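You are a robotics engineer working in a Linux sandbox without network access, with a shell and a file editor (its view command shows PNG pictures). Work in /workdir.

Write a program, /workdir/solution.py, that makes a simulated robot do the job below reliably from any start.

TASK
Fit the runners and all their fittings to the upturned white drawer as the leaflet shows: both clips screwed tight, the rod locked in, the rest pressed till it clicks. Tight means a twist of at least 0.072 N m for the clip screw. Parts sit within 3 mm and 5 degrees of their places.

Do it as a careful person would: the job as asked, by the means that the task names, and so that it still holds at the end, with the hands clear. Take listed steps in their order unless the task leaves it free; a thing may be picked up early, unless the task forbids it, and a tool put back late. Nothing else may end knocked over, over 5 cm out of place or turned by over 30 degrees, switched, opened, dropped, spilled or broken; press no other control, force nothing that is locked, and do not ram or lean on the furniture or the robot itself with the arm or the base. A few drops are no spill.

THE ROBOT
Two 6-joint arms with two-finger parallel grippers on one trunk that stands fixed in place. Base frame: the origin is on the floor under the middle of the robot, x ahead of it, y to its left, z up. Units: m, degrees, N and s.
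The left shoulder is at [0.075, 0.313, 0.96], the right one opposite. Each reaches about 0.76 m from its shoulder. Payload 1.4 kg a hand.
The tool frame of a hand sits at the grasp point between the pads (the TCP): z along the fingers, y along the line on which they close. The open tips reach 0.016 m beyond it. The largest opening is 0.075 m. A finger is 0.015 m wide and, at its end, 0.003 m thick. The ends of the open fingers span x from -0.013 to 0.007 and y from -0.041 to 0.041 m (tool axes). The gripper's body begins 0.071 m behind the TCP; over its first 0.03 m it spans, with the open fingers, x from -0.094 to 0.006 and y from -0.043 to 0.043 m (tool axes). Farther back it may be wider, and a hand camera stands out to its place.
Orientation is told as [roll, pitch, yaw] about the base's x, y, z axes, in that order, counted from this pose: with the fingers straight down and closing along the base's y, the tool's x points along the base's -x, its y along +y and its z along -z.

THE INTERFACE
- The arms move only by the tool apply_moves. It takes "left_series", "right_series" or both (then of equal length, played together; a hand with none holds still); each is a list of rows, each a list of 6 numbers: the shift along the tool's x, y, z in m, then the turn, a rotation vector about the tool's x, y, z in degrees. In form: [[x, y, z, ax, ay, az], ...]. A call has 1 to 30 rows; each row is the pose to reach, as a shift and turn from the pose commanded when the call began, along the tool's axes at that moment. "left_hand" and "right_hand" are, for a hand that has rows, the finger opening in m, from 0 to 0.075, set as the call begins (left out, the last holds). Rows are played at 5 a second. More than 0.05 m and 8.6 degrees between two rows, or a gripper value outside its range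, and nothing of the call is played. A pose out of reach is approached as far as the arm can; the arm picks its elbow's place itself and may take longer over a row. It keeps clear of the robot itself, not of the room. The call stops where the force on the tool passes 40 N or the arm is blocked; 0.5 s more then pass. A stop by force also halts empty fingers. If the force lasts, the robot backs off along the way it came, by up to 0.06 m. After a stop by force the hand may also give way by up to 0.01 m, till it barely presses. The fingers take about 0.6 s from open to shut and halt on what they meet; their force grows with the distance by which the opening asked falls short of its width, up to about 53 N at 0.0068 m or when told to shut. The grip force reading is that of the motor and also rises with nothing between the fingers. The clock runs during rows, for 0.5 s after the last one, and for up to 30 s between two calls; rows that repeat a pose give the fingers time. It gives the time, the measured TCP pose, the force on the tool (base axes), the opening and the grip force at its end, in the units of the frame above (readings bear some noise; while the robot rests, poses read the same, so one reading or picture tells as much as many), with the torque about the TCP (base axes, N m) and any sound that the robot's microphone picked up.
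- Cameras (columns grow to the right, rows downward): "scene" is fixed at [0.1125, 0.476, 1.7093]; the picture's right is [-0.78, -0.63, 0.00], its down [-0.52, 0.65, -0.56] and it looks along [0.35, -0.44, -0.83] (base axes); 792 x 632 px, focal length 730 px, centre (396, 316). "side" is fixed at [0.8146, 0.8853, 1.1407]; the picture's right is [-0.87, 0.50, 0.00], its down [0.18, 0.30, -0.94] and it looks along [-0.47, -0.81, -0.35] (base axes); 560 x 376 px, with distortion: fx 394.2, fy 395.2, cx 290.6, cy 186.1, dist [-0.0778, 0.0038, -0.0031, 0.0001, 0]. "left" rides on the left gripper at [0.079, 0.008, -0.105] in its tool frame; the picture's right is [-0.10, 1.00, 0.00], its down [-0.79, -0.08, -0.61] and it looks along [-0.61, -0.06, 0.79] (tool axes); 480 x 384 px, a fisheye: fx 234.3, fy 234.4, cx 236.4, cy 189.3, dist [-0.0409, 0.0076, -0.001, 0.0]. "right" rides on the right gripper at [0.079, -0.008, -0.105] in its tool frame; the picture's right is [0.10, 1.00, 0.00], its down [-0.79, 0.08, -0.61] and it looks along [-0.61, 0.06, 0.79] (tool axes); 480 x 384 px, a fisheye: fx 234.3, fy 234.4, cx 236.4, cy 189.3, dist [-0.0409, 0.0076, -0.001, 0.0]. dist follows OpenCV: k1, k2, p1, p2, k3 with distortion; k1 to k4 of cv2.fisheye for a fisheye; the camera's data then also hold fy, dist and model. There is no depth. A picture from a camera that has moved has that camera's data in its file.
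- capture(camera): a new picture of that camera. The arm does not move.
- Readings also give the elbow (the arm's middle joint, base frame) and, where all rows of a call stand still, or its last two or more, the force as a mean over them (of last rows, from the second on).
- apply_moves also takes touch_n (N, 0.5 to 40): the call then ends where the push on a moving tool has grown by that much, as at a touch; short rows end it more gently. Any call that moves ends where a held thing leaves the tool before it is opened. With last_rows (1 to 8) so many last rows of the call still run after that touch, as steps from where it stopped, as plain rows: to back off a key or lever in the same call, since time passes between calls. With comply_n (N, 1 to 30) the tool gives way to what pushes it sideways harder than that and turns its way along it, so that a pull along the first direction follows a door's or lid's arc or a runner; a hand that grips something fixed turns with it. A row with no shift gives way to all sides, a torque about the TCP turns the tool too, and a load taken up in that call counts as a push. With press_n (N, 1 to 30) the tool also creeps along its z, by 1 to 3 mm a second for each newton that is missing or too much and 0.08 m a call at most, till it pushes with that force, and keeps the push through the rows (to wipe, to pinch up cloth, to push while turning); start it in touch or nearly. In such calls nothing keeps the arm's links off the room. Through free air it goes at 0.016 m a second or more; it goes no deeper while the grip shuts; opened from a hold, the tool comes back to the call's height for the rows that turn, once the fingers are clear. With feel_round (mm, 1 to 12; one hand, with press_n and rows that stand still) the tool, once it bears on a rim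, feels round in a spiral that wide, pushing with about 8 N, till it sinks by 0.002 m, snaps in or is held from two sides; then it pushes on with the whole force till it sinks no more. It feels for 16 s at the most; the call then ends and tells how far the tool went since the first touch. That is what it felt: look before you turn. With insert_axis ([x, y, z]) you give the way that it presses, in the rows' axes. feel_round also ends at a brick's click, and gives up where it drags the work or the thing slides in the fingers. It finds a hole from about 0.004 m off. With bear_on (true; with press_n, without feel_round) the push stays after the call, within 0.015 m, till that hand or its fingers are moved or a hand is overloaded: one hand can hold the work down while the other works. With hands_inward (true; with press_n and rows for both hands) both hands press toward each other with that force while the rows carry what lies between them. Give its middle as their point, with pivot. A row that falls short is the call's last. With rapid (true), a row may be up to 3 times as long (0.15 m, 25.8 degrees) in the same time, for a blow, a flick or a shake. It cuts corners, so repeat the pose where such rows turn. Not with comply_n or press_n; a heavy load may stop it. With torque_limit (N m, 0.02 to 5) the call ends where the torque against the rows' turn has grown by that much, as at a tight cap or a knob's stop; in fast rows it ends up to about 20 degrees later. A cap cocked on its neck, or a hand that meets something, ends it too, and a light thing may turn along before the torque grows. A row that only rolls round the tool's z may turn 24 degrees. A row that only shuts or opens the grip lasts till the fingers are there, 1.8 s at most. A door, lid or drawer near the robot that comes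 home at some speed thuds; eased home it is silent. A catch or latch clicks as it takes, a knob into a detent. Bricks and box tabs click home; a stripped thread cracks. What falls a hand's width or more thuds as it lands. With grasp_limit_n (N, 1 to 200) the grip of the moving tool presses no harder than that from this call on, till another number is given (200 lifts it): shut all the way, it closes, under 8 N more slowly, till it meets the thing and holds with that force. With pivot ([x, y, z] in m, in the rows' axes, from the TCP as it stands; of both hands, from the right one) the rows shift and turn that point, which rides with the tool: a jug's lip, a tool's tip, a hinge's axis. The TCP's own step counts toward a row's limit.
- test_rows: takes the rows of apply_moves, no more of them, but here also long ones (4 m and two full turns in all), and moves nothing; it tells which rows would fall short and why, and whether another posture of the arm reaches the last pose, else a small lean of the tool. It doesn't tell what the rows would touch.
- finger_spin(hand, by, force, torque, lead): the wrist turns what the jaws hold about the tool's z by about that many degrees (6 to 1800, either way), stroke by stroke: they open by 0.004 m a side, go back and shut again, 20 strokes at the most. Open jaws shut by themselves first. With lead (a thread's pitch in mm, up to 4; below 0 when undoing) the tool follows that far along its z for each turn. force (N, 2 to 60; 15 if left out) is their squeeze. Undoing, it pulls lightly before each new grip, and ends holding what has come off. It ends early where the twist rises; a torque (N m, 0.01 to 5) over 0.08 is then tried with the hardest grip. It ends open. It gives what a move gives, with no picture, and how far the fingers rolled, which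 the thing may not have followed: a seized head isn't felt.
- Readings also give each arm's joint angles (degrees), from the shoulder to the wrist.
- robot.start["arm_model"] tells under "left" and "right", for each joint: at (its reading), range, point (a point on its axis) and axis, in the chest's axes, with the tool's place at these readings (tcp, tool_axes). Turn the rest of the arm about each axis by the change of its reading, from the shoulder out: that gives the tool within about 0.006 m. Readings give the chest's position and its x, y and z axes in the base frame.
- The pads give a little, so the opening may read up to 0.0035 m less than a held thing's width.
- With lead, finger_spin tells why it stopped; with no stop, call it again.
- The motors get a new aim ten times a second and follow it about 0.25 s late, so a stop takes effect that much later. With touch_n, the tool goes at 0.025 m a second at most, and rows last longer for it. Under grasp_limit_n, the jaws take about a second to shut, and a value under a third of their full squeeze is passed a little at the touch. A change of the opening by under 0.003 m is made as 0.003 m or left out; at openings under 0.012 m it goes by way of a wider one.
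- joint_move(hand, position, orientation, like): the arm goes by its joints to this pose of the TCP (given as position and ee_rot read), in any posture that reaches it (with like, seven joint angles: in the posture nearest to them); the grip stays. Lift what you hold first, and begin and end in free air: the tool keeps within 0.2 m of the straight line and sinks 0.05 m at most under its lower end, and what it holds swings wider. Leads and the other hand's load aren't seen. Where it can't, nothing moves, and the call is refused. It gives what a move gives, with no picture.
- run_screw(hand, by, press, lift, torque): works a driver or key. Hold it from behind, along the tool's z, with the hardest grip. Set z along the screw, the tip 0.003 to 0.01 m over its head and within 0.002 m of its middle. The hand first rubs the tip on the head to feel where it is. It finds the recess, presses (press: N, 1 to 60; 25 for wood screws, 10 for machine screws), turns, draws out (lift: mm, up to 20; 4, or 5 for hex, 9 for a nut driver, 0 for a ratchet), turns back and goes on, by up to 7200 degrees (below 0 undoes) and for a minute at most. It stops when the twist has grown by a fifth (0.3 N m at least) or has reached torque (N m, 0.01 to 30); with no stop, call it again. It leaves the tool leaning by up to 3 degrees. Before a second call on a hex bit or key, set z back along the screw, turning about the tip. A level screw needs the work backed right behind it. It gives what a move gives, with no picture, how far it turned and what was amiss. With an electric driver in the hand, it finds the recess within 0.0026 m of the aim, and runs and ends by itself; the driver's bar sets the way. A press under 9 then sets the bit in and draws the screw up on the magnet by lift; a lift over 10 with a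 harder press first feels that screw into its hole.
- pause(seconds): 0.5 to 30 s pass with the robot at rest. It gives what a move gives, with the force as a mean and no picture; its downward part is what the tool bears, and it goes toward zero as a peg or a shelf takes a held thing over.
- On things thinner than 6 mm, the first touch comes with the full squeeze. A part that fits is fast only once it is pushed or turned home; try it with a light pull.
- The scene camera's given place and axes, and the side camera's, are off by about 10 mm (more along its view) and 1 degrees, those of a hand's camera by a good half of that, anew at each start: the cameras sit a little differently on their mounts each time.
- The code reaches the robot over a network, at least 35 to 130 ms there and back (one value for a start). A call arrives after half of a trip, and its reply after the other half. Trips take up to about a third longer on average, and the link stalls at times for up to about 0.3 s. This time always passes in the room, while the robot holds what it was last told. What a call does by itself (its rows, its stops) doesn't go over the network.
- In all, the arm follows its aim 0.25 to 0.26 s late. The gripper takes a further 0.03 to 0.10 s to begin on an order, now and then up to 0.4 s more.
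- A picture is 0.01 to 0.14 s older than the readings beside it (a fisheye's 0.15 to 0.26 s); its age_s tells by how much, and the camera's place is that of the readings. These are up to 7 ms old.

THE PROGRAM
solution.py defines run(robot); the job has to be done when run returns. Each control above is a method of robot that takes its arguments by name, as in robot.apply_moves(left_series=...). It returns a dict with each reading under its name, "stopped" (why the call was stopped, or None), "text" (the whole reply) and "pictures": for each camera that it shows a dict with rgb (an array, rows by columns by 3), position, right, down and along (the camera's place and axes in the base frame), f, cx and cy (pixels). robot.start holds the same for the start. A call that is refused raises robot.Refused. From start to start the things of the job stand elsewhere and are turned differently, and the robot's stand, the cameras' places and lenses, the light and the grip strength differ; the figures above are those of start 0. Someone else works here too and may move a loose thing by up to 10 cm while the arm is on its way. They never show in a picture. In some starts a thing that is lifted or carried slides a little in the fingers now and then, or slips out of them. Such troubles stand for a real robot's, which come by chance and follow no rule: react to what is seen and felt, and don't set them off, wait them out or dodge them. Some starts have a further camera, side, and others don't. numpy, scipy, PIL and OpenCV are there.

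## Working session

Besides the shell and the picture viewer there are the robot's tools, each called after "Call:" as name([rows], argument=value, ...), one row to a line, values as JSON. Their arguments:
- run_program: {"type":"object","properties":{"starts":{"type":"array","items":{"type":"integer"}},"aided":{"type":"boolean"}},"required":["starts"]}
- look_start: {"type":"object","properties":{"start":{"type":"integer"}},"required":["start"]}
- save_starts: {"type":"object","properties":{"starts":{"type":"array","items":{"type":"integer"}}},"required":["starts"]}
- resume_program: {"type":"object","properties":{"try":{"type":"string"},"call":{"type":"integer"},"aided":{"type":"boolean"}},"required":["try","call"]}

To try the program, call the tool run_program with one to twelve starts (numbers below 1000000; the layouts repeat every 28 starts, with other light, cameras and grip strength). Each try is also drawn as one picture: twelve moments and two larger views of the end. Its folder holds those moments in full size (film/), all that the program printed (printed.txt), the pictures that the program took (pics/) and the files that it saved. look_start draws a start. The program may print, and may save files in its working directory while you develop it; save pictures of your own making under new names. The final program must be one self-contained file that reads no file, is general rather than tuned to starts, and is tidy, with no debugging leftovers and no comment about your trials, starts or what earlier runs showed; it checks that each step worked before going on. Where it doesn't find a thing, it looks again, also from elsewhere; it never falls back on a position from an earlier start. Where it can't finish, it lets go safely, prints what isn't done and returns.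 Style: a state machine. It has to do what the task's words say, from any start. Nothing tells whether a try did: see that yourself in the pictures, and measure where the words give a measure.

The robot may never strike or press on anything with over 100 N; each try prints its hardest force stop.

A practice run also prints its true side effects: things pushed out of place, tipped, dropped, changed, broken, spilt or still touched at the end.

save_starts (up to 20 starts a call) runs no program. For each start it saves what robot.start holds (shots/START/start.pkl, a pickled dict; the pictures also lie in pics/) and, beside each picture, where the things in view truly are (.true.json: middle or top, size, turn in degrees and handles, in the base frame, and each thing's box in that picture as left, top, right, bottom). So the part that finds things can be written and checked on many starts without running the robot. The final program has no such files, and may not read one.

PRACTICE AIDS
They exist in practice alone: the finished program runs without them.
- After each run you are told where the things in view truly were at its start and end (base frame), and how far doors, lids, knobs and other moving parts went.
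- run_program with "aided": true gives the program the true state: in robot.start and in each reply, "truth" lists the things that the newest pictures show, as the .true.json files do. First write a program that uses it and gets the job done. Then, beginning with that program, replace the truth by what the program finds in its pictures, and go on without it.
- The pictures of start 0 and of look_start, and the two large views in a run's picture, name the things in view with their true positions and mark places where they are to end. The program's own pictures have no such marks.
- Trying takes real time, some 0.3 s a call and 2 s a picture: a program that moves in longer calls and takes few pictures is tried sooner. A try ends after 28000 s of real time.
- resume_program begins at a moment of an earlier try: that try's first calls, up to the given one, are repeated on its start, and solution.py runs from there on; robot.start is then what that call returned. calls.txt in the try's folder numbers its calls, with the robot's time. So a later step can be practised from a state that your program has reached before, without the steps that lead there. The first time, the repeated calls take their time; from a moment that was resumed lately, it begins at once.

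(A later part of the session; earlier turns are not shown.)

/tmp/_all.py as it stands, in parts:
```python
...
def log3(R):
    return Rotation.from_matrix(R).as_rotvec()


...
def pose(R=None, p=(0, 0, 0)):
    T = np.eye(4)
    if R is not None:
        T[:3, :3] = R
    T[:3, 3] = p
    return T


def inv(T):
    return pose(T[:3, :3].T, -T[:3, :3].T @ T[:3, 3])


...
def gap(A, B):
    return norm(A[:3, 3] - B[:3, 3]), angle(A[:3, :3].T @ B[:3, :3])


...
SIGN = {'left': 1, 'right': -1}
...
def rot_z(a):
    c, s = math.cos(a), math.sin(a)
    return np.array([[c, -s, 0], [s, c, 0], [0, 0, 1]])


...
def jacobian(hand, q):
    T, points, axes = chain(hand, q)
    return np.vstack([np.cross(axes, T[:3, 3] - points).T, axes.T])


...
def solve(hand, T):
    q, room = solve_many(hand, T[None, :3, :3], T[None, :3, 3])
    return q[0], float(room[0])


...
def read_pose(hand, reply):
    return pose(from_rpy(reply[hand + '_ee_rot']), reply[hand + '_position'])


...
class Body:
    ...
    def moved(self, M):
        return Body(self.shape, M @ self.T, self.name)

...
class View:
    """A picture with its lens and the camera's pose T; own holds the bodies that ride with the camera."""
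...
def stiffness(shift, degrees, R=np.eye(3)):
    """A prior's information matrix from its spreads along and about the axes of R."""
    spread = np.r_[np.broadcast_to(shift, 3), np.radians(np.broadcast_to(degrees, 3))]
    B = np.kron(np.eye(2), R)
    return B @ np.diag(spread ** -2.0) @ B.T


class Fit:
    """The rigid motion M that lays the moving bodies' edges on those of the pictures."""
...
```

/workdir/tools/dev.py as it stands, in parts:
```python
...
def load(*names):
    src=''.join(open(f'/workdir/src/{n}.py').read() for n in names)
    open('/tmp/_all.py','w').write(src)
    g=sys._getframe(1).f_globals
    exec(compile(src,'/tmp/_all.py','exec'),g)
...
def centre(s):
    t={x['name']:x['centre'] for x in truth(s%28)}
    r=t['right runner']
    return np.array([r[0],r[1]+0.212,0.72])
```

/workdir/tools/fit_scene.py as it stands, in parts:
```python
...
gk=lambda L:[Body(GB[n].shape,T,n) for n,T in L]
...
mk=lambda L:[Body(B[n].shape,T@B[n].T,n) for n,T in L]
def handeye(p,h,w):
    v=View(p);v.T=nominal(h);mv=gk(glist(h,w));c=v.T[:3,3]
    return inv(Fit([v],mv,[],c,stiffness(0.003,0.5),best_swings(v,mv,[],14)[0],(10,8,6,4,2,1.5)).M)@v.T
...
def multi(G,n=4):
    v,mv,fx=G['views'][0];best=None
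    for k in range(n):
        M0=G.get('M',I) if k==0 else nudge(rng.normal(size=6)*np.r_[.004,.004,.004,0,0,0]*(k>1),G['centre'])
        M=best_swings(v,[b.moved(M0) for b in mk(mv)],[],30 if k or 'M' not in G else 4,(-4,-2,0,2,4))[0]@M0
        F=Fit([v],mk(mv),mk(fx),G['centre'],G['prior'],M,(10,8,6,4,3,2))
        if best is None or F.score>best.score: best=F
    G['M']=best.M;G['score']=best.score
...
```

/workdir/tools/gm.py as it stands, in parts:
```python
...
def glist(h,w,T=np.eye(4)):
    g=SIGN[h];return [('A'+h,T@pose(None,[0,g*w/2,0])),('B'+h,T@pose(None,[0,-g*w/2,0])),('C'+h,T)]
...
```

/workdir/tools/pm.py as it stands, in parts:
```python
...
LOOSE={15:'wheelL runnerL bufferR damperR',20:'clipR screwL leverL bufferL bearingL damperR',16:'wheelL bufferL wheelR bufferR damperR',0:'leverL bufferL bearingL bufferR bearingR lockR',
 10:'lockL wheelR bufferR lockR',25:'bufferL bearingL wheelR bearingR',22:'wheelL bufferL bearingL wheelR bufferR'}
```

Call:
run_program(starts=[10,16], aided=true)

```text
start 10: the program ran to its end; ended at 488 s after 468 calls; force stops 0; side effects: none; picture: runs/010_start10/film.png
truly, at the start (base frame, m): left locking clip middle [0.338, 0.22, 0.741], turned -90.0 degrees; right locking clip middle [0.338, -0.35, 0.741], turned -90.0 degrees; pinion rod middle [0.453, 0.33, 0.756], turned 0.0 degrees; clip screw middle [0.318, 0.28, 0.739], turned -90.0 degrees; release lever middle [0.422, 0.22, 0.743], turned -90.0 degrees; height wheel middle [0.373, 0.28, 0.739], turned -90.0 degrees; left runner middle [0.453, 0.147, 0.754], turned -90.0 degrees; end buffer middle [0.428, 0.28, 0.741], turned -90.0 degrees; soft close damper middle [0.519, 0.21, 0.743], turned -90.0 degrees; white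 rod bearing middle [0.493, 0.265, 0.746], turned -90.0 degrees; rod lock middle [0.496, 0.379, 0.727], turned -1.0 degrees; clip screw middle [0.318, -0.41, 0.739], turned -90.0 degrees; release lever middle [0.422, -0.35, 0.743], turned -90.0 degrees; height wheel middle [0.265, -0.209, 0.731], turned -72.0 degrees; right runner middle [0.453, -0.277, 0.754], turned -90.0 degrees; end buffer middle [0.388, -0.51, 0.728], turned 17.0 degrees
truly, at the end (base frame, m): left locking clip middle [0.338, 0.22, 0.741], turned -90.0 degrees; right locking clip middle [0.338, -0.35, 0.741], turned -90.0 degrees; pinion rod middle [0.453, 0.33, 0.756], turned 0.0 degrees; clip screw middle [0.318, 0.28, 0.739], turned -90.0 degrees; release lever middle [0.422, 0.22, 0.743], turned -90.0 degrees; height wheel middle [0.373, 0.28, 0.739], turned -90.0 degrees; left runner middle [0.453, 0.147, 0.754], turned -90.0 degrees; end buffer middle [0.428, 0.28, 0.741], turned -90.0 degrees; soft close damper middle [0.519, 0.21, 0.743], turned -90.0 degrees; white rod bearing middle [0.493, 0.265, 0.746], turned -90.0 degrees; rod lock middle [0.496, 0.379, 0.727], turned 0.0 degrees; release lever middle [0.422, -0.35, 0.743], turned -90.0 degrees; height wheel middle [0.265, -0.209, 0.731], turned -72.0 degrees; right runner middle [0.453, -0.277, 0.754], turned -90.0 degrees; end buffer middle [0.388, -0.51, 0.728], turned 17.0 degrees; soft close damper middle [0.518, -0.34, 0.743], turned -90.0 degrees

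start 16: the program crashed; ended at 175 s after 185 calls; force stops 0; side effects: none; picture: runs/010_start16/film.png
truly, at the start (base frame, m): left locking clip middle [0.288, 0.17, 0.741], turned -90.0 degrees; right locking clip middle [0.288, -0.4, 0.741], turned -90.0 degrees; pinion rod middle [0.403, 0.28, 0.756], turned 0.0 degrees; clip screw middle [0.268, 0.23, 0.739], turned -90.0 degrees; release lever middle [0.372, 0.17, 0.743], turned -90.0 degrees; height wheel middle [0.26, 0.328, 0.731], turned -176.0 degrees; left runner middle [0.403, 0.097, 0.754], turned -90.0 degrees; end buffer middle [0.435, 0.342, 0.728], turned -160.0 degrees; soft close damper middle [0.469, 0.16, 0.743], turned -90.0 degrees; white rod bearing middle [0.443, 0.215, 0.746], turned -90.0 degrees; rod lock middle [0.508, 0.215, 0.74], turned -90.0 degrees; clip screw middle [0.268, -0.46, 0.739], turned -90.0 degrees; release lever middle [0.372, -0.4, 0.743], turned -90.0 degrees; height wheel middle [0.619, -0.39, 0.728], turned 1.0 degrees; right runner middle [0.403, -0.327, 0.754], turned -90.0 degrees; end buffer middle [0.21, -0.474, 0.728], turned -67.0 degrees
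truly, at the end (base frame, m): left locking clip middle [0.288, 0.17, 0.741], turned -90.0 degrees; right locking clip middle [0.288, -0.4, 0.741], turned -90.0 degrees; pinion rod middle [0.403, 0.28, 0.756], turned 0.0 degrees; clip screw middle [0.268, 0.23, 0.739], turned -90.0 degrees; release lever middle [0.372, 0.17, 0.743], turned -90.0 degrees; height wheel middle [0.26, 0.328, 0.731], turned -176.0 degrees; left runner middle [0.403, 0.097, 0.754], turned -90.0 degrees; end buffer middle [0.435, 0.342, 0.728], turned -160.0 degrees; soft close damper middle [0.469, 0.16, 0.743], turned -90.0 degrees; white rod bearing middle [0.443, 0.215, 0.746], turned -90.0 degrees; rod lock middle [0.508, 0.215, 0.74], turned -90.0 degrees; clip screw middle [0.268, -0.46, 0.739], turned -90.0 degrees; release lever middle [0.372, -0.4, 0.743], turned -90.0 degrees; height wheel middle [0.619, -0.39, 0.728], turned 1.0 degrees; right runner middle [0.403, -0.327, 0.754], turned -90.0 degrees; end buffer middle [0.21, -0.474, 0.728], turned -67.0 degrees
Traceback (most recent call last):
  File "solution.py", line 229, in run
    S.play(h,P);S.cap(h)
    ~~~~~~^^^^^
  File "solution.py", line 183, in play
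    r=s.r.apply_moves(**{h+'_series':rows_of(s.cmd[h],ch)},**k)
Refused: row 1 steps farther than a row can; nothing moved
```

```bash
cd /workdir && cat > tools/c4.py <<'E'
from dev import *
load('a_base')
np.set_printoptions(precision=2)
L=pickle.load(open('runs/010_start10/log.pkl','rb'));tag=None;lags={h:[] for h in SIGN};prev=None;k=0
for x in L:
    if x[0]=='note': tag=x[1];print('--',tag);continue
    if x[0]!='move':continue
    _,h,T,kw,r=x;q=solve(h,read_pose(h,r))[0];qc=solve(h,T)[0];k+=1
    if tag=='random':
        if prev is not None and gap(prev[0],T)[0]<1e-9 and len(lags[h])<8: print(np.degrees(q).round(0),np.degrees(prev[1]-qc),np.degrees(q-qc),np.sign(qc-prev[2]));lags[h].append(1)
        prev=(T,q,last);last=qc
    elif h=='left' and (tag!='steps' or k%2):
        if tag=='steps': print(np.degrees(qc),np.degrees(q-qc))
        else: print(kw,np.degrees(q-qc),((read_pose(h,r)-T)[:3,3]*1e3).round(1),r[h+'_position'],r[h+'_ft_force'],r['stopped'],round(r['t'],1))
    last=qc
    if h=='left' and kw in(dict(touch_n=5),dict(press_n=10)): print(r['text'][:700])
    if h=='right' and tag=='steps': break
E
python tools/c4.py
```

```text
{} [-0.06  1.08 -0.76  0.81 -0.46 -0.97] [-0.5  0.2 -0.6] [0.2495, 0.4502, 0.9494] [4.0, 2.2, 1.1] None 2.7
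-- random
[ -3.  19. 103.  56.  -4.  67.] [ 0.26 -1.08  1.22  0.75  0.94 -1.45] [ 0.15 -1.03  1.15  0.58  0.56 -0.83] [ 1.  1. -1. -1. -1.  1.]
[-32.  20. 101.  55.  -6.   8.] [ 0.03 -0.93  1.02  0.65  0.79  2.63] [-0.06 -0.96  1.02  0.66  0.47  0.53] [-1.  1. -1. -1. -1. -1.]
[-22.  19. 106.  23.   4. -68.] [-0.28  1.32 -1.03  1.75 -0.91  1.87] [-0.25  1.22 -0.85  1.25 -0.43  0.77] [ 1. -1.  1. -1.  1. -1.]
[-31.  38.  69.  80.   2. -40.] [ 0.32 -1.23  1.16 -1.9   0.69 -1.39] [ 0.3  -1.25  1.19 -0.53  0.57 -0.62] [-1.  1. -1.  1. -1.  1.]
[  0.  48.  51.  79.   3. -25.] [ 0.09 -1.41  1.13  0.58 -0.98 -1.04] [ 0.14 -1.11  0.76  0.6  -0.55 -0.6 ] [ 1.  1. -1. -1.  1.  1.]
[-40.  43.  69.  36. -26. -25.] [-0.14  1.56 -0.32  1.41  2.17 -0.55] [-0.1   1.45 -0.03  0.33  1.14 -0.46] [-1. -1.  1. -1. -1.  1.]
[-11.  38.  72.  68.   1. -79.] [-0.2   1.52 -0.73 -0.96 -1.25  1.56] [-0.17  1.46 -0.65 -0.46 -0.67  0.58] [ 1. -1.  1.  1.  1. -1.]
[ -2.   9. 111.  50.  -3. -39.] [-0.19  1.05 -1.07  2.09  0.52 -2.3 ] [-0.2   1.09 -1.07  1.    0.38 -0.61] [ 1. -1.  1. -1. -1.  1.]
-- steps
[-36.64  49.54  60.88  69.08   0.5  -36.64] [ 0.1  -0.54  0.16  0.17 -0.54 -0.4 ]
[-35.64  48.54  61.88  68.08   1.5  -35.64] [-0.33  0.3  -0.61  0.71 -0.69 -0.83]
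[-34.64  47.54  62.88  67.08   2.5  -34.64] [-0.32  1.24 -1.05  1.1  -0.78 -0.54]
[-34.39  47.29  63.13  66.83   2.75 -34.39] [-0.02  1.51 -0.4   0.49 -0.38 -0.25]
[-34.89  47.79  62.63  67.33   2.25 -34.89] [ 0.22  1.03  0.17 -0.04  0.03  0.19]
[-35.39  48.29  62.13  67.83   1.75 -35.39] [ 0.52  0.61  0.28 -0.04  0.43  0.69]
[-35.89  48.79  61.63  68.33   1.25 -35.89] [ 0.42  0.07  0.83 -0.53  0.34  0.6 ]
[-36.39  49.29  61.13  68.83   0.75 -36.39] [ 0.55 -0.42  0.89 -0.54  0.75  0.94]
[-36.89  49.79  60.63  69.33   0.25 -36.89] [ 0.61 -0.94  0.65 -0.61  0.65  0.8 ]
[-37.39  50.29  60.13  69.83  -0.25 -37.39] [ 0.42 -1.11  0.71 -0.4   0.47  0.82]
[-37.39  50.29  60.13  69.83  -0.25 -37.39] [ 0.41 -1.13  0.75 -0.41  0.47  0.71]
[-36.89  49.79  60.63  69.33   0.25 -36.89] [ 0.12 -0.64  0.2   0.09  0.05  0.22]
[-36.39  49.29  61.13  68.83   0.75 -36.39] [-0.27 -0.17 -0.31  0.57 -0.37 -0.27]
[-35.89  48.79  61.63  68.33   1.25 -35.89] [-0.26  0.38 -0.74  0.79 -0.49 -0.66]
[-35.39  48.29  62.13  67.83   1.75 -35.39] [-0.35  0.77 -1.    1.02 -0.59 -0.46]
[-34.89  47.79  62.63  67.33   2.25 -34.89] [-0.37  1.27 -0.96  0.78 -0.62 -0.69]
-- dither
{} [-0.03 -1.29  0.32  0.62 -0.57 -0.66] [-0.4  1.6  8.3] [0.3737, -0.0069, 0.8514] [-5.2, 3.4, 0.5] None 172.7
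{} [ 0.04  0.18 -0.13  0.17  0.04  0.14] [-0.2  0.5 -0.7] [0.3928, 0.015, 0.8593] [-3.6, 2.2, -0.8] None 176.8
{} [ 0.19 -1.45 -0.36  0.63  0.84 -0.61] [ 0.9 -2.5 12.6] [0.3862, 0.0023, 0.8531] [-1.2, 1.7, 2.8] None 178.0
{} [ 0.07  0.31  0.23 -0.18  0.02  0.27] [-0.4  1.1 -3.2] [0.3926, 0.0156, 0.8568] [2.4, -1.6, -0.4] None 182.1
{} [ 0.21  1.65 -0.32  0.67  0.9   1.01] [ -3.8   2.7 -10.4] [0.3856, -0.0007, 0.8522] [5.0, -4.5, -0.8] None 183.2
{} [-0.01  0.23  0.24  0.02  0.   -0.01] [-1.4  0.9 -2.6] [0.3916, 0.0154, 0.8574] [-1.2, 1.1, -1.0] None 187.2
{} [ 0.28 -1.2   0.82  1.13  1.17 -0.89] [-5.8  2.5  6.7] [0.3907, -0.0021, 0.8587] [-6.8, 5.3, -0.4] None 188.2
{} [ 0.03  0.1   0.36 -0.24  0.04  0.23] [-0.6  0.8 -2.2] [0.3924, 0.0153, 0.8578] [-1.7, 0.8, -0.4] None 192.3
-- joint_move
{} [-0.02  1.75  1.05 -0.94 -0.85  1.11] [ -1.8   4.8 -17.7] [0.3983, 0.0295, 0.8624] [0.1, 0.3, -2.5] None 193.2
jm [ 0.19  0.05 -0.19  0.61  1.01 -1.11] [-2.2 -1.   1.2] [0.3908, 0.0135, 0.8612] [3.3, -1.9, 0.9] None 194.1
{} [ 0.07  0.11 -0.24  0.47  0.53 -0.73] [-1.4 -0.7  0.6] [0.3916, 0.0138, 0.8606] [0.2, 0.9, 0.2] None 195.0
{} [-0.13 -1.16  0.93 -0.79 -1.    0.99] [1.7 1.8 3.8] [0.3978, 0.0292, 0.8622] [-6.3, 5.6, 0.4] None 195.8
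jm [ 0.15  0.1  -0.2   0.85  0.84 -0.94] [-2.9 -0.1  1. ] [0.3901, 0.0144, 0.861] [3.3, -2.4, 0.5] None 196.7
{} [ 0.04  0.21 -0.39  0.59  0.45 -0.66] [-1.4 -0.7  0.5] [0.3916, 0.0138, 0.8605] [2.4, -1.5, 0.1] None 197.5
{} [ 0.12  1.54  1.15  0.78 -0.55  0.77] [ -6.7   9.5 -16.6] [0.3819, -0.016, 0.8613] [-0.1, -0.2, -2.2] None 198.6
jm [-0.2   0.06 -0.32 -0.87  0.64 -1.01] [ 1.9 -6.5  0.6] [0.3949, 0.008, 0.8606] [0.7, -0.6, 0.5] None 199.4
{} [-0.09  0.13 -0.34 -0.68  0.33 -0.59] [ 2.3 -4.3  0.1] [0.3953, 0.0102, 0.8601] [3.9, -3.0, 1.0] None 200.3
-- touch
{'left_hand': 0.0} [ 0.25 -0.96 -1.18 -0.25  0.3  -0.03] [ 6.6 -3.5 12.3] [0.4296, -0.019, 0.8573] [1.0, -0.4, 1.8] None 201.8
{} [ 0.25 -1.15 -0.76 -0.48  0.3  -0.03] [ 6.4 -3.4 12.1] [0.4294, -0.0189, 0.8571] [2.3, -0.3, 1.4] None 203.3
-- {'touch_n': 5}
{'touch_n': 5} [ 0.25 -1.81 -2.94  3.58  0.36 -0.05] [ 3. -1. 28.] [0.426, -0.0165, 0.823] [1.2, -0.4, 1.4] stopped in row 10 (left hand): the force on the tool changed by as much as was asked; the commanded pose now lies on the row's line, as far along as the tool got 206.1
t: 206.1
left_position: [0.426, -0.0165, 0.823]
left_ee_rot: [-1.0, -0.7, 0.3]
left_ft_force: [1.2, -0.4, 1.4]
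left_moment: [0.02, -0.04, -0.01]
left_grip_width: 0.0
left_grasp_force: 34.4
left_joint angles: [37.5, 65.7, 0.0, 39.1, 74.0, 89.6, 37.9]
left_elbow: [0.2669, 0.141, 1.0681]
right_position: [0.249, -0.4499, 0.9495]
right_ee_rot: [0.1, 0.5, -0.1]
right_ft_force: [-0.4, 0.3, -0.2]
right_moment: [-0.02, -0.01, 0.01]
right_grip_width: 0.0751
right_grasp_force: 0.1
right_joint angles: [-32.7, 2.0, 0.0, 109.6, 68.9, 90.2, -32.5]
right_elbow: [0.085, -0.3159, 1.224]
left joints allow a turn about the tool's z of: [160.0, -80.0]
chest position: [0.0, -0.0, 0.96]
chest axes: [[1.0, 0.0, 0.0
{} [ 0.21 -1.65 -3.69  4.73  0.29 -0.09] [ 1.3  0.1 30.2] [0.4243, -0.0154, 0.8252] [-5.4, 4.5, -0.7] None 207.3
{} [  0.27   1.73 -10.33   7.22   0.32  -0.03] [ 4.2 -1.6 29.6] [0.4272, -0.0171, 0.8646] [-3.6, 2.3, -0.4] None 208.9
{} [  0.22   1.65 -11.23   7.7    0.31  -0.07] [ 4.8 -2.6 33.9] [0.4278, -0.0181, 0.8689] [1.5, -0.8, 0.9] None 209.9
jm [ 0.22 -0.74  0.72  0.7   0.27  0.02] [-2.6  3.3  3.8] [0.4204, -0.0122, 0.8488] [0.9, -0.5, 1.1] None 211.0
-- {'touch_n': 12}
{'touch_n': 12} [ 0.23 -1.8  -2.91  3.82  0.32 -0.07] [ 2.  -0.4 27.9] [0.425, -0.0159, 0.8229] [-5.0, 3.3, 0.5] stopped in row 10 (left hand): the force on the tool changed by as much as was asked; the commanded pose now lies on the row's line, as far along as the tool got 213.8
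{} [ 0.17 -1.6  -4.8   5.44  0.26 -0.02] [ 2.4 -1.  34.5] [0.4254, -0.0165, 0.8295] [-9.7, 7.6, -0.6] None 215.0
{} [  0.21   2.59 -12.85   8.66   0.27   0.02] [ 4.6 -2.3 32.9] [0.4276, -0.0178, 0.8679] [-3.6, 3.7, -0.2] None 216.6
{} [  0.21   2.77 -14.54   9.52   0.28   0.03] [ 5.7 -3.2 38.2] [0.4287, -0.0187, 0.8732] [0.0, 0.1, 1.3] None 217.6
jm [ 0.18  0.08 -1.42  2.1   0.33 -0.02] [-2.5  2.6  6.2] [0.4205, -0.0129, 0.8512] [-4.0, 4.0, -0.2] None 218.7
-- {'press_n': 10}
{'press_n': 10} [ 0.14 -1.07  2.77 -2.45  0.31 -0.06] [ 1.1 -0.5 -3.3] [0.4241, -0.016, 0.8217] [6.2, -4.0, 11.9] None 223.1
t: 223.1
left_position: [0.4241, -0.016, 0.8217]
left_ee_rot: [-0.7, -0.4, 0.2]
left_ft_force: [6.2, -4.0, 11.9]
left_mean force: [5.66, -3.34, 9.86]
left_moment: [0.09, 0.04, 0.03]
left_grip_width: 0.0
left_grasp_force: 34.3
left_joint angles: [37.6, 65.8, 0.0, 39.3, 74.2, 89.7, 37.8]
left_elbow: [0.2671, 0.141, 1.068]
right_position: [0.249, -0.4499, 0.9495]
right_ee_rot: [0.1, 0.5, -0.1]
right_ft_force: [0.7, 0.5, 0.6]
right_mean force: [-0.04, 0.05, -0.05]
right_moment: [-0.03, -0.02, 0.0]
right_grip_width: 0.0751
right_grasp_force: 0.1
right_joint angles: [-32.7, 2.0, 0.0, 109.6, 68.9, 90.2, -32.5]
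right_elbow: [0.085, -0.3159, 1.224]
left joints allow a turn about the tool's z of: [160
{} [ 0.14 -1.07  2.8  -2.47  0.31 -0.06] [ 1.1 -0.5 -3.4] [0.4241, -0.016, 0.8216] [6.2, -3.5, 11.6] None 224.3
{} [  0.18  -5.04  17.58 -13.21   0.37  -0.02] [  1.8  -0.9 -33.2] [0.4248, -0.0164, 0.8318] [-6.4, 5.2, -1.5] None 225.9
{} [  0.17  -4.88  17.34 -12.71   0.32  -0.03] [  0.7   0.1 -33.3] [0.4237, -0.0154, 0.8317] [-7.7, 5.5, -0.9] None 227.0
jm [ 0.22 -0.08 -0.97 -0.25  0.38  0.03] [ 4.4 -2.4  4.4] [0.4274, -0.0179, 0.8494] [-4.3, 3.2, -1.1] None 228.0
-- {'press_n': 25}
{'press_n': 25} [ 0.38 -2.33  5.75 -4.41  1.13  0.27] [-0.4  0.4 -5.3] [0.4226, -0.0151, 0.8197] [3.0, 0.0, 23.5] None 232.4
{} [ 0.4  -2.17  5.47 -4.21  1.19  0.29] [-0.4  0.4 -5.3] [0.4226, -0.0151, 0.8197] [2.8, 0.2, 22.8] None 233.6
{} [  0.45  -6.82  23.54 -17.69   1.27   0.34] [ -0.1   0.5 -43.8] [0.4229, -0.015, 0.8212] [-5.8, 5.4, 10.1] None 235.2
{} [  0.45  -6.82  23.54 -17.69   1.27   0.34] [ -0.1   0.5 -43.8] [0.4229, -0.015, 0.8212] [-5.0, 6.0, 9.0] None 236.2
jm [ 0.41  0.6  -0.3  -1.58  0.53  0.41] [ 6.5 -2.3 -4.3] [0.4295, -0.0178, 0.8407] [5.1, -2.9, 0.8] None 237.3
{'left_hand': 0.075} [  0.38   1.73   9.96 -11.93   0.32   0.38] [  2.    1.6 -64.1] [0.425, -0.0139, 0.8609] [4.9, -2.4, -0.3] None 238.4
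{} [  0.32   3.64   9.64 -11.91  -0.25  -1.09] [ -4.1  -1.  -56.5] [0.2459, 0.449, 0.8935] [3.7, 2.4, 1.0] None 242.2
-- random
[-32.  10. 110.  61.  -0.  60.] [-0.27 -0.67  0.97  0.78  0.3  -2.08] [-0.3  -0.72  1.02  0.54  0.27 -0.51] [-1.  1. -1. -1. -1.  1.]
[ 18.  46.  60.  76.  -5. -14.] [-0.01 -1.09  1.03 -0.64  0.29  1.18] [-0.   -0.82  0.48 -0.1   0.26  0.59] [ 1.  1. -1.  1. -1. -1.]
[ 23.  40.  73.  71.   7. -13.] [-0.19  1.63 -0.8   1.38 -2.35 -0.68] [-0.15  1.51 -0.64  0.58 -1.12 -0.48] [ 1. -1.  1. -1.  1.  1.]
[ -2.  54.  47.  73.   4. -94.] [-0.14 -0.53 -0.09 -0.03  0.69  1.77] [-0.14 -0.65  0.27 -0.26  0.45  0.39] [-1.  1. -1.  1. -1. -1.]
[ 20.  45.  65.  76.  -5. -76.] [-0.05  2.18 -1.03 -0.18  0.2  -1.29] [ 0.01  2.13 -1.   -0.22  0.13 -0.63] [ 1. -1.  1.  1. -1.  1.]
[ 3. 45. 65. 71. 17. 82.] [ 0.15  1.68  0.75  0.33 -0.87 -2.03] [ 0.13  1.66  0.71  0.18 -0.8  -0.65] [-1.  1. -1. -1.  1.  1.]
[-17.  52.  52.  82.   4.  23.] [-0.08 -1.22  1.54 -1.41  1.28  2.58] [-0.18 -1.28  1.6  -1.44  0.56  0.45] [-1.  1. -1.  1. -1. -1.]
[ -4.  11. 111.  52.  -5. -96.] [-0.42  1.56 -0.93  1.6   0.45  1.95] [-0.4   1.46 -0.74  0.82  0.41  0.42] [ 1. -1.  1. -1. -1. -1.]
-- steps
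```

```bash
cd /workdir && cat > tools/c4.py <<'E'
from dev import *
load('a_base')
np.set_printoptions(precision=2)
L=pickle.load(open('runs/010_start10/log.pkl','rb'));D={h:[] for h in SIGN}
for x in L:
    if x[0]=='note': tag=x[1];continue
    if x[0]!='move' or tag not in('random','steps','dither') if 'tag' in dir() else True:continue
    _,h,T,kw,r=x;q=solve(h,read_pose(h,r))[0];qc=solve(h,T)[0]
    if tag=='random' and h+'_mean force' not in r: continue
    w=np.r_[r.get(h+'_mean force',r[h+'_ft_force']),r[h+'_moment']]
    D[h].append(np.r_[q,np.degrees(q-qc),jacobian(h,q).T@w])
for h in SIGN:
    A=np.array(D[h]);print(h,len(A))
    for j in range(6):
        X=np.c_[A[:,6+j],np.ones(len(A))];k=np.linalg.lstsq(X,A[:,12+j],rcond=None)[0]
        print(j,'Kp Nm/rad',round(k[0]*57.3,1),'bias',round(k[1],3),'res Nm',round((X@k-A[:,12+j]).std(),3),'tau sd',round(A[:,12+j].std(),3),'lag sd',round(A[:,6+j].std(),2),'mean',round(A[:36,6+j].mean(),2))
E
python tools/c4.py; cat > tools/c3.py <<'E'
exec(open('tools/fit_scene.py').read().split("if __name__")[0])
D=[]
for run,s in(('010_start10',10),):
    st=pickle.load(open(f'shots/{s}/start.pkl','rb'));W=pose(None,centre(s))
    HE={h:handeye(st['pictures'][h],h,0.0749) for h in SIGN}
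    names=[n for n in B if n not in LOOSE[s].split() and n!='table']
    for x in pickle.load(open(f'runs/{run}/log.pkl','rb')):
        if x[0]=='note': tag=x[1];continue
        if x[0]=='move': r=x[4];cmd=x[2];continue
        h=x[1];v=View(x[2]);v.own=[b.moved(inv(HE[h])) for b in gk(glist(h,r[h+'_grip_width']))]
        G=dict(views=[(v,[(n,W) for n in names],[('table',W)])],centre=v.T[:3,3].copy(),prior=stiffness(0.01,4))
        multi(G,3 if tag=='random' else 2);F=Fit([v],mk(G['views'][0][1]),[],G['centre'],G['prior'],G['M'],(2,1.5))
        cam=inv(F.M)@v.T
        D.append((s,h,tag,F.score,cam,cmd,read_pose(h,r),HE[h],v.T))
pickle.dump(D,open('v/fk.pkl','wb'))
np.set_printoptions(precision=2)
for s,h,tag,sc,cam,cmd,R,HE,vT in D:
    T=cam@inv(HE);q=solve(h,R)[0];Z=rot_z(q[0])
    if h=='left' and (tag!='steps' or 1): print(tag[:7],round(sc,2),np.degrees(q).round(0),np.degrees(q-solve(h,cmd)[0]).round(1),((T-R)[:3,3]@Z*1e3).round(1),np.degrees(log3(T[:3,:3]@R[:3,:3].T))@Z,round(T[2,3]-.805,4))
E
export OMP_NUM_THREADS=1; python tools/c3.py
```

```text
left 77
0 Kp Nm/rad 15.3 bias -0.098 res Nm 0.341 tau sd 0.35 lag sd 0.3 mean 0.02
1 Kp Nm/rad -34.6 bias 0.247 res Nm 0.57 tau sd 0.831 lag sd 1.0 mean -0.13
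2 Kp Nm/rad 127.4 bias 0.198 res Nm 0.928 tau sd 1.895 lag sd 0.74 mean 0.19
3 Kp Nm/rad -66.1 bias 0.612 res Nm 1.275 tau sd 1.475 lag sd 0.64 mean 0.28
4 Kp Nm/rad 0.6 bias 0.016 res Nm 0.132 tau sd 0.132 lag sd 0.56 mean 0.08
5 Kp Nm/rad 9.7 bias 0.002 res Nm 0.177 tau sd 0.209 lag sd 0.64 mean 0.09
right 77
0 Kp Nm/rad 43.9 bias 0.127 res Nm 0.273 tau sd 0.35 lag sd 0.29 mean -0.07
1 Kp Nm/rad -20.0 bias 0.296 res Nm 0.46 tau sd 0.601 lag sd 1.11 mean 0.54
2 Kp Nm/rad 107.0 bias 0.069 res Nm 0.841 tau sd 1.657 lag sd 0.76 mean 0.05
3 Kp Nm/rad -59.8 bias 0.148 res Nm 1.129 tau sd 1.291 lag sd 0.6 mean 0.11
4 Kp Nm/rad 1.3 bias 0.016 res Nm 0.125 tau sd 0.125 lag sd 0.67 mean -0.02
5 Kp Nm/rad 3.2 bias -0.027 res Nm 0.142 tau sd 0.145 lag sd 0.54 mean 0.09
random 0.61 [ -3.  19. 103.  56.  -4.  67.] [ 0.2 -1.   1.2  0.6  0.6 -0.8] [ 0.3  0.3 -2.8] [ 0.34 -1.92  0.33] 0.084
random 0.71 [-32.  20. 101.  55.  -6.   8.] [-0.1 -1.   1.   0.7  0.5  0.5] [ 1.8 -2.9 -4. ] [ 0.54 -1.8   0.08] 0.0826
random 0.71 [-22.  19. 106.  23.   4. -68.] [-0.3  1.2 -0.9  1.2 -0.4  0.8] [ 1.3 -2.8 -0.1] [ 0.49 -1.69  0.05] 0.1067
random 0.73 [-31.  38.  69.  80.   2. -40.] [ 0.3 -1.3  1.2 -0.5  0.6 -0.6] [ 2.  -1.7 -6.4] [ 0.51 -2.21  0.31] 0.1106
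random 0.63 [  0.  48.  51.  79.   3. -25.] [ 0.1 -1.1  0.8  0.6 -0.6 -0.6] [-0.8  2.1 -4.4] [ 0.24 -1.88  0.3 ] 0.1117
random 0.83 [-40.  43.  69.  36. -26. -25.] [-0.1  1.5 -0.   0.3  1.1 -0.5] [ 2.3 -4.7 -1. ] [ 0.5  -1.41  0.06] 0.0921
random 0.64 [-11.  38.  72.  68.   1. -79.] [-0.2  1.5 -0.7 -0.5 -0.7  0.6] [ 0.2 -1.2 -4.2] [ 0.35 -1.98 -0.02] 0.0902
random 0.7 [ -2.   9. 111.  50.  -3. -39.] [-0.2  1.1 -1.1  1.   0.4 -0.6] [ 0.6 -0.4 -2.1] [-0.06 -1.9   0.07] 0.1021
random 0.68 [ 14.  46.  72.  39.  35. -55.] [ 0.  -0.7  0.5  1.3 -0.9  0.9] [-1.  -1.  -2.4] [ 0.13 -1.72  0.08] 0.0863
random 0.67 [ 14.   8. 116.  46.   2. -48.] [-0.3  0.8 -0.7 -0.5  0.4 -0.8] [ 0.9  1.7 -2.6] [-0.33 -1.87 -0.07] 0.0861
random 0.77 [-28.  43.  67.  71.   5. -92.] [-0.2 -1.1  0.4 -0.1 -0.3  0.6] [ 0.5 -2.9 -4.7] [ 0.57 -2.18 -0.01] 0.0818
random 0.68 [-35.  44.  65.  60.  20. -18.] [ 0.3 -1.2  0.9  0.7 -0.5 -0.6] [ 2.1 -2.9 -5.2] [ 0.93 -1.63  0.38] 0.0853
random 0.68 [-9. 44. 66. 60. -3. 15.] [ 0.2  1.6 -0.4  0.5  0.7 -0.3] [ 0.2 -0.3 -3.4] [ 0.26 -1.61  0.29] 0.0722
random 0.71 [-19.  55.  47.  83.  -0. -81.] [ 0.4 -1.3  1.1 -0.6 -0.5  0.5] [ 0.3  0.5 -4.8] [ 0.48 -2.23  0.22] 0.0752
random 0.74 [-32.   8. 123.   8.   0.  17.] [ 0.3  1.1 -0.7  0.9  0.4 -0.7] [ 2.1 -2.4  1.8] [ 0.54 -1.48  0.47] 0.0902
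random 0.7 [-30.  25.  98.  58.   0.  55.] [-0.2 -1.1  1.2 -0.8 -0.4 -0.6] [ 2.  -4.6 -4.1] [ 1.11 -1.87  0.04] 0.0692
random 0.63 [-9. 40. 73. 63. -3. 32.] [ 0.  -1.   0.8 -0.7  0.4  0.5] [ 0.4 -0.5 -3.4] [ 0.33 -1.74  0.13] 0.0721
random 0.64 [ -4.   3. 120.  25.   5.  50.] [-0.3  0.7 -0.8  1.  -0.6 -0.8] [ 0.4 -1.4  1.4] [ 0.41 -1.82  0.35] 0.1138
random 0.7 [-27.  47.  51.  81.  -1. -30.] [ 0.1 -1.2  0.9 -0.5  0.5  0.8] [ 0.8 -2.5 -4.9] [ 0.43 -1.94 -0.01] 0.1123
random 0.73 [-21.  47.  56.  68.  -8. -71.] [-0.4 -1.1 -0.6  0.6  0.3  0.7] [ 0.7 -2.8 -2.5] [ 0.22 -1.93 -0.13] 0.0928
random 0.59 [ -2.  14. 112.  62.   4.  56.] [-0.3  0.9 -0.6  0.5 -0.4 -0.6] [ 1.5 -0.7 -4.9] [ 0.49 -1.99 -0.1 ] 0.074
random 0.7 [-31.  29.  88.  59.  -5.  63.] [ 0.1 -0.9  0.7  0.4  0.5 -0.8] [ 1.5 -3.7 -3. ] [ 0.9  -1.67  0.22] 0.0879
random 0.68 [ -5.  31.  82.  55.  -6. -13.] [-0.1 -0.9  0.5  0.8  0.2  0.6] [ 0.4 -0.8 -2.5] [ 0.09 -1.77  0.04] 0.0967
random 0.7 [ -5. -14. 144.   6.  17. -38.] [ 0.3  0.5 -0.6  1.2 -0.7  0.9] [ 1.6 -0.   1.9] [ 0.3  -1.77  0.54] 0.1122
random 0.67 [-16.  14. 113.  41.  -3.  55.] [ 0.3 -0.7  0.8 -0.6  0.6 -0.4] [ 1.3 -1.2 -1.7] [ 0.49 -1.95  0.46] 0.0701
random 0.65 [-22.  25.  88.  52.  -2.  41.] [ 0.2 -1.2  0.8 -0.7 -0.3  0.7] [ 1.3 -1.1 -1.4] [ 0.74 -1.68  0.36] 0.1161
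random 0.67 [-25.  -2. 140.   6.  -5.  61.] [ 0.3  0.6 -0.8  1.2  0.6 -0.5] [ 1.1 -1.9  2. ] [ 0.57 -1.8   0.65] 0.0782
random 0.63 [ -4.  39.  77.  55.   3. -52.] [-0.1 -1.1  1.2 -0.9 -0.4  0.8] [ 0.2 -1.1 -2.8] [ 0.37 -1.84 -0.02] 0.0664
random 0.69 [-41.  20. 106.  52.  -4.  27.] [ 0.3  1.1 -0.7  0.7  0.7 -0.5] [ 2.5 -3.  -4.7] [ 0.79 -1.6   0.37] 0.0611
random 0.7 [  4.   7. 125.  19.   7.  12.] [ 0.1  0.9 -0.6  1.2 -0.6  0.5] [1.2 0.2 0.1] [ 0.27 -1.61  0.2 ] 0.0626
random 0.64 [-2. 24. 99. 45.  1. 30.] [ 0.4 -0.9  0.9 -0.5  0.5 -0.5] [ 0.5  0.7 -1.7] [ 0.29 -1.86  0.36] 0.069
random 0.7 [-51.  46.  53.  82.  -0.  17.] [-0.2 -1.5  1.6 -0.8  0.5  0.6] [ 3.8 -6.2 -6.8] [ 0.9  -1.6  -0.06] 0.1107
random 0.66 [-25.  28. 104.  64. -27.   3.] [ 0.2  1.1 -0.5  0.3  0.9  1.1] [ 1.2 -1.1 -6.2] [ 0.33 -2.16  0.07] 0.0629
random 0.64 [-18.  32.  81.  60.  -3. -28.] [-0.1 -1.   0.6  0.8 -0.4  0.8] [ 0.6 -2.2 -3.4] [ 0.45 -1.87 -0.04] 0.0947
random 0.75 [-43.  31.  91.  52.  -2. -70.] [ 0.1  1.  -0.4  0.6 -0.3  0.9] [ 2.4 -3.4 -4.5] [ 0.74 -1.69 -0.08] 0.0591
random 0.76 [-35.  15. 106.  41. -18. -94.] [-0.2  0.8 -0.3  0.4  0.7  0.6] [ 1.9 -3.4 -0.7] [ 0.42 -1.85 -0.15] 0.1006
steps 0.76 [-37.  49.  61.  69.  -0. -38.] [ 0.4 -1.   0.7 -0.3 -0.5 -0.4] [ 2.  -1.3 -5.6] [ 0.78 -1.88  0.4 ] 0.0535
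steps 0.75 [-37.  49.  61.  69.  -0. -37.] [ 0.1 -0.5  0.2  0.2 -0.5 -0.4] [ 1.9 -2.9 -5.8] [ 0.81 -1.79  0.23] 0.0541
steps 0.75 [-36.  49.  61.  69.   0. -37.] [-0.3 -0.1 -0.2  0.5 -0.6 -0.6] [ 1.7 -3.9 -5.8] [ 0.83 -1.72  0.02] 0.0543
steps 0.76 [-36.  49.  61.  69.   1. -36.] [-0.3  0.3 -0.6  0.7 -0.7 -0.8] [ 1.7 -4.  -5.9] [ 0.78 -1.67  0.03] 0.0544
steps 0.75 [-35.  49.  61.  69.   1. -36.] [-0.3  0.8 -1.1  1.1 -0.7 -0.6] [ 1.7 -4.5 -6.1] [ 0.83 -1.65  0.04] 0.0542
steps 0.72 [-35.  49.  62.  68.   2. -35.] [-0.3  1.2 -1.1  1.1 -0.8 -0.5] [ 1.6 -4.4 -6.2] [ 0.83 -1.63 -0.03] 0.0525
steps 0.72 [-34.  49.  62.  68.   2. -35.] [-0.3  1.8 -1.   1.  -0.9 -0.8] [ 1.6 -4.7 -6. ] [ 0.76 -1.66 -0.04] 0.0503
steps 0.73 [-34.  49.  63.  67.   2. -35.] [-0.   1.5 -0.4  0.5 -0.4 -0.3] [ 1.4 -3.9 -6.2] [ 0.77 -1.58 -0.03] 0.0488
steps 0.73 [-35.  49.  63.  67.   2. -35.] [ 0.1  1.2  0.1  0.1 -0.1 -0. ] [ 1.9 -3.  -5.5] [ 0.77 -1.65  0.08] 0.0488
steps 0.74 [-35.  49.  63.  67.   2. -35.] [ 0.2  1.   0.2 -0.   0.   0.2] [ 1.5 -2.1 -6.4] [ 0.7  -1.66  0.18] 0.0481
steps 0.74 [-35.  49.  63.  67.   2. -35.] [ 0.4  0.8  0.4 -0.3  0.3  0.5] [ 1.5 -1.8 -6.3] [ 0.69 -1.68  0.28] 0.0482
steps 0.73 [-35.  49.  62.  68.   2. -35.] [ 0.5  0.6  0.3 -0.   0.4  0.7] [ 1.7 -1.9 -6. ] [ 0.64 -1.76  0.21] 0.0496
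steps 0.71 [-35.  49.  62.  68.   2. -35.] [ 0.6  0.3  0.6 -0.3  0.7  0.9] [ 1.8 -1.7 -6.2] [ 0.66 -1.74  0.19] 0.0496
steps 0.73 [-35.  49.  62.  68.   2. -35.] [ 0.4  0.1  0.8 -0.5  0.3  0.6] [ 1.8 -1.6 -5.9] [ 0.56 -1.76  0.19] 0.0495
steps 0.75 [-36.  49.  62.  68.   2. -35.] [ 0.5 -0.1  0.7 -0.4  0.5  0.7] [ 1.9 -1.6 -6. ] [ 0.66 -1.77  0.29] 0.0509
steps 0.74 [-36.  49.  62.  68.   2. -35.] [ 0.6 -0.4  0.9 -0.5  0.8  0.9] [ 2.  -1.6 -5.9] [ 0.66 -1.74  0.24] 0.0514
steps 0.75 [-36.  49.  62.  68.   1. -36.] [ 0.4 -0.6  1.1 -0.8  0.5  0.6] [ 1.9 -1.7 -5.8] [ 0.59 -1.76  0.18] 0.0512
steps 0.72 [-36.  49.  61.  69.   1. -36.] [ 0.6 -0.9  0.7 -0.6  0.6  0.8] [ 2.2 -1.8 -5.7] [ 0.58 -1.79  0.26] 0.0545
steps 0.75 [-37.  49.  61.  69.   1. -36.] [ 0.5 -1.   0.5 -0.3  0.6  1. ] [ 2.1 -1.9 -5.7] [ 0.59 -1.86  0.21] 0.0548
steps 0.75 [-37.  49.  61.  69.   0. -37.] [ 0.4 -1.1  0.7 -0.4  0.5  0.8] [ 2.3 -1.5 -5.5] [ 0.59 -1.88  0.28] 0.054
steps 0.75 [-37.  49.  61.  69.   0. -37.] [ 0.6 -1.4  1.1 -0.8  0.7  0.9] [ 2.2 -2.  -5.6] [ 0.59 -1.76  0.27] 0.0539
steps 0.76 [-37.  49.  61.  69.   0. -37.] [ 0.4 -1.1  0.7 -0.4  0.5  0.7] [ 2.3 -2.1 -5.6] [ 0.66 -1.81  0.28] 0.0539
steps 0.75 [-37.  49.  61.  69.   0. -37.] [ 0.2 -0.9  0.5 -0.1  0.2  0.5] [ 2.2 -2.2 -5.6] [ 0.65 -1.8   0.25] 0.054
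steps 0.77 [-37.  49.  61.  69.   0. -37.] [ 0.1 -0.6  0.2  0.1  0.1  0.2] [ 1.9 -3.5 -5.8] [ 0.73 -1.75  0.07] 0.054
steps 0.77 [-37.  49.  61.  69.   0. -37.] [-0.1 -0.3 -0.2  0.4 -0.2  0. ] [ 1.8 -3.9 -5.8] [ 0.73 -1.74  0.07] 0.054
steps 0.77 [-37.  49.  61.  69.   0. -37.] [-0.3 -0.2 -0.3  0.6 -0.4 -0.3] [ 1.7 -3.9 -6.1] [ 0.81 -1.68 -0.02] 0.054
steps 0.75 [-37.  49.  61.  70.   0. -37.] [-0.5  0.1 -0.7  0.9 -0.7 -0.5] [ 1.7 -4.1 -6.2] [ 0.73 -1.75  0.01] 0.0539
steps 0.76 [-36.  49.  61.  69.   1. -37.] [-0.3  0.4 -0.7  0.8 -0.5 -0.7] [ 1.6 -3.9 -6.2] [ 0.89 -1.69 -0.02] 0.0533
steps 0.75 [-36.  49.  61.  69.   1. -36.] [-0.5  0.6 -1.   1.1 -0.7 -0.8] [ 1.6 -4.  -6.2] [ 0.81 -1.69 -0.  ] 0.0533
steps 0.75 [-36.  49.  61.  69.   1. -36.] [-0.3  0.8 -1.   1.  -0.6 -0.5] [ 1.8 -4.1 -6. ] [ 0.81 -1.62  0.05] 0.0534
steps 0.76 [-35.  49.  61.  68.   1. -36.] [-0.3  1.1 -0.9  0.7 -0.5 -0.6] [ 1.1 -4.3 -6. ] [ 0.77 -1.58  0.01] 0.0513
steps 0.73 [-35.  49.  62.  68.   2. -36.] [-0.4  1.3 -1.   0.8 -0.6 -0.7] [ 1.7 -3.8 -6. ] [ 0.86 -1.65  0.07] 0.0512
steps 0.73 [-35.  49.  62.  68.   2. -35.] [-0.4  1.6 -1.2  1.  -0.6 -0.6] [ 1.3 -4.1 -6. ] [ 0.81 -1.64 -0.04] 0.0505
dither 0.76 [-37.  50.  60.  70.   0. -37.] [ 0.   0.2 -0.1  0.2  0.   0.1] [ 1.9 -2.9 -6.2] [ 0.73 -1.75  0.17] 0.0481
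dither 0.76 [-37.  50.  61.  69.   0. -37.] [ 0.1  0.3  0.2 -0.2  0.   0.3] [ 2.  -3.4 -6.1] [ 0.69 -1.64  0.05] 0.0457
dither 0.76 [-37.  50.  61.  70.   0. -37.] [-0.   0.2  0.2  0.   0.  -0. ] [ 2.  -2.8 -6.4] [ 0.73 -1.73  0.11] 0.046
dither 0.76 [-37.  50.  61.  69.   0. -37.] [ 0.   0.1  0.4 -0.2  0.   0.2] [ 2.1 -3.5 -6.1] [ 0.7  -1.71  0.05] 0.0467
touch 0.74 [-38.  66.  30.  81.   0. -38.] [ 0.2 -1.1 -0.8 -0.5  0.3 -0. ] [ 2.  -1.7 -5.9] [ 0.66 -1.73  0.33] 0.0462
{'touch 0.78 [-38.  66.  39.  74.   0. -38.] [ 0.3 -1.8 -2.9  3.6  0.4 -0. ] [ 1.7 -1.7 -6.6] [ 0.77 -1.65  0.29] 0.0114
{'touch 0.76 [-38.  66.  38.  75.   0. -38.] [ 0.2 -1.6 -3.7  4.7  0.3 -0.1] [ 1.7 -1.4 -6.4] [ 0.67 -1.73  0.26] 0.0138
{'touch 0.77 [-38.  69.  23.  87.   0. -38.] [  0.2   1.6 -11.2   7.7   0.3  -0.1] [ 1.3 -1.6 -6.3] [ 0.69 -1.67  0.28] 0.0576
{'touch 0.78 [-38.  66.  39.  74.   0. -38.] [ 0.2 -1.8 -2.9  3.8  0.3 -0.1] [ 1.6 -1.9 -6.5] [ 0.73 -1.74  0.22] 0.0114
{'touch 0.79 [-38.  66.  37.  76.   0. -38.] [ 0.2 -1.6 -4.8  5.4  0.3 -0. ] [ 1.8 -1.7 -6.1] [ 0.66 -1.78  0.31] 0.0184
{'touch 0.32 [-38.  70.  19.  89.   0. -38.] [  0.2   2.8 -14.5   9.5   0.3   0. ] [-4.4  4.3  0.4] [ 0.03 -0.85  0.4 ] 0.0686
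{'press 0.78 [-38.  66.  39.  74.   0. -38.] [ 0.1 -1.1  2.8 -2.5  0.3 -0.1] [ 2.  -1.5 -5.3] [ 0.69 -1.68  0.28] 0.0114
{'press 0.79 [-38.  66.  39.  74.   0. -38.] [ 0.1 -1.1  2.8 -2.5  0.3 -0.1] [ 2.  -1.5 -5.2] [ 0.67 -1.69  0.29] 0.0114
{'press 0.77 [-38.  67.  36.  78.   0. -38.] [  0.2  -4.9  17.3 -12.7   0.3  -0. ] [ 1.5 -1.7 -6.2] [ 0.66 -1.79  0.3 ] 0.0205
{'press 0.77 [-37.  65.  42.  72.   1. -38.] [ 0.4 -2.3  5.7 -4.4  1.1  0.3] [ 2.1 -1.2 -3.4] [ 0.54 -1.75  0.3 ] 0.0113
{'press 0.77 [-37.  65.  42.  72.   1. -37.] [ 0.4 -2.2  5.5 -4.2  1.2  0.3] [ 2.1 -1.2 -3.4] [ 0.56 -1.81  0.28] 0.0113
{'press 0.79 [-37.  65.  42.  73.   1. -37.] [  0.5  -6.8  23.5 -17.7   1.3   0.3] [ 1.9 -1.4 -4.8] [ 0.6  -1.72  0.28] 0.0114
```

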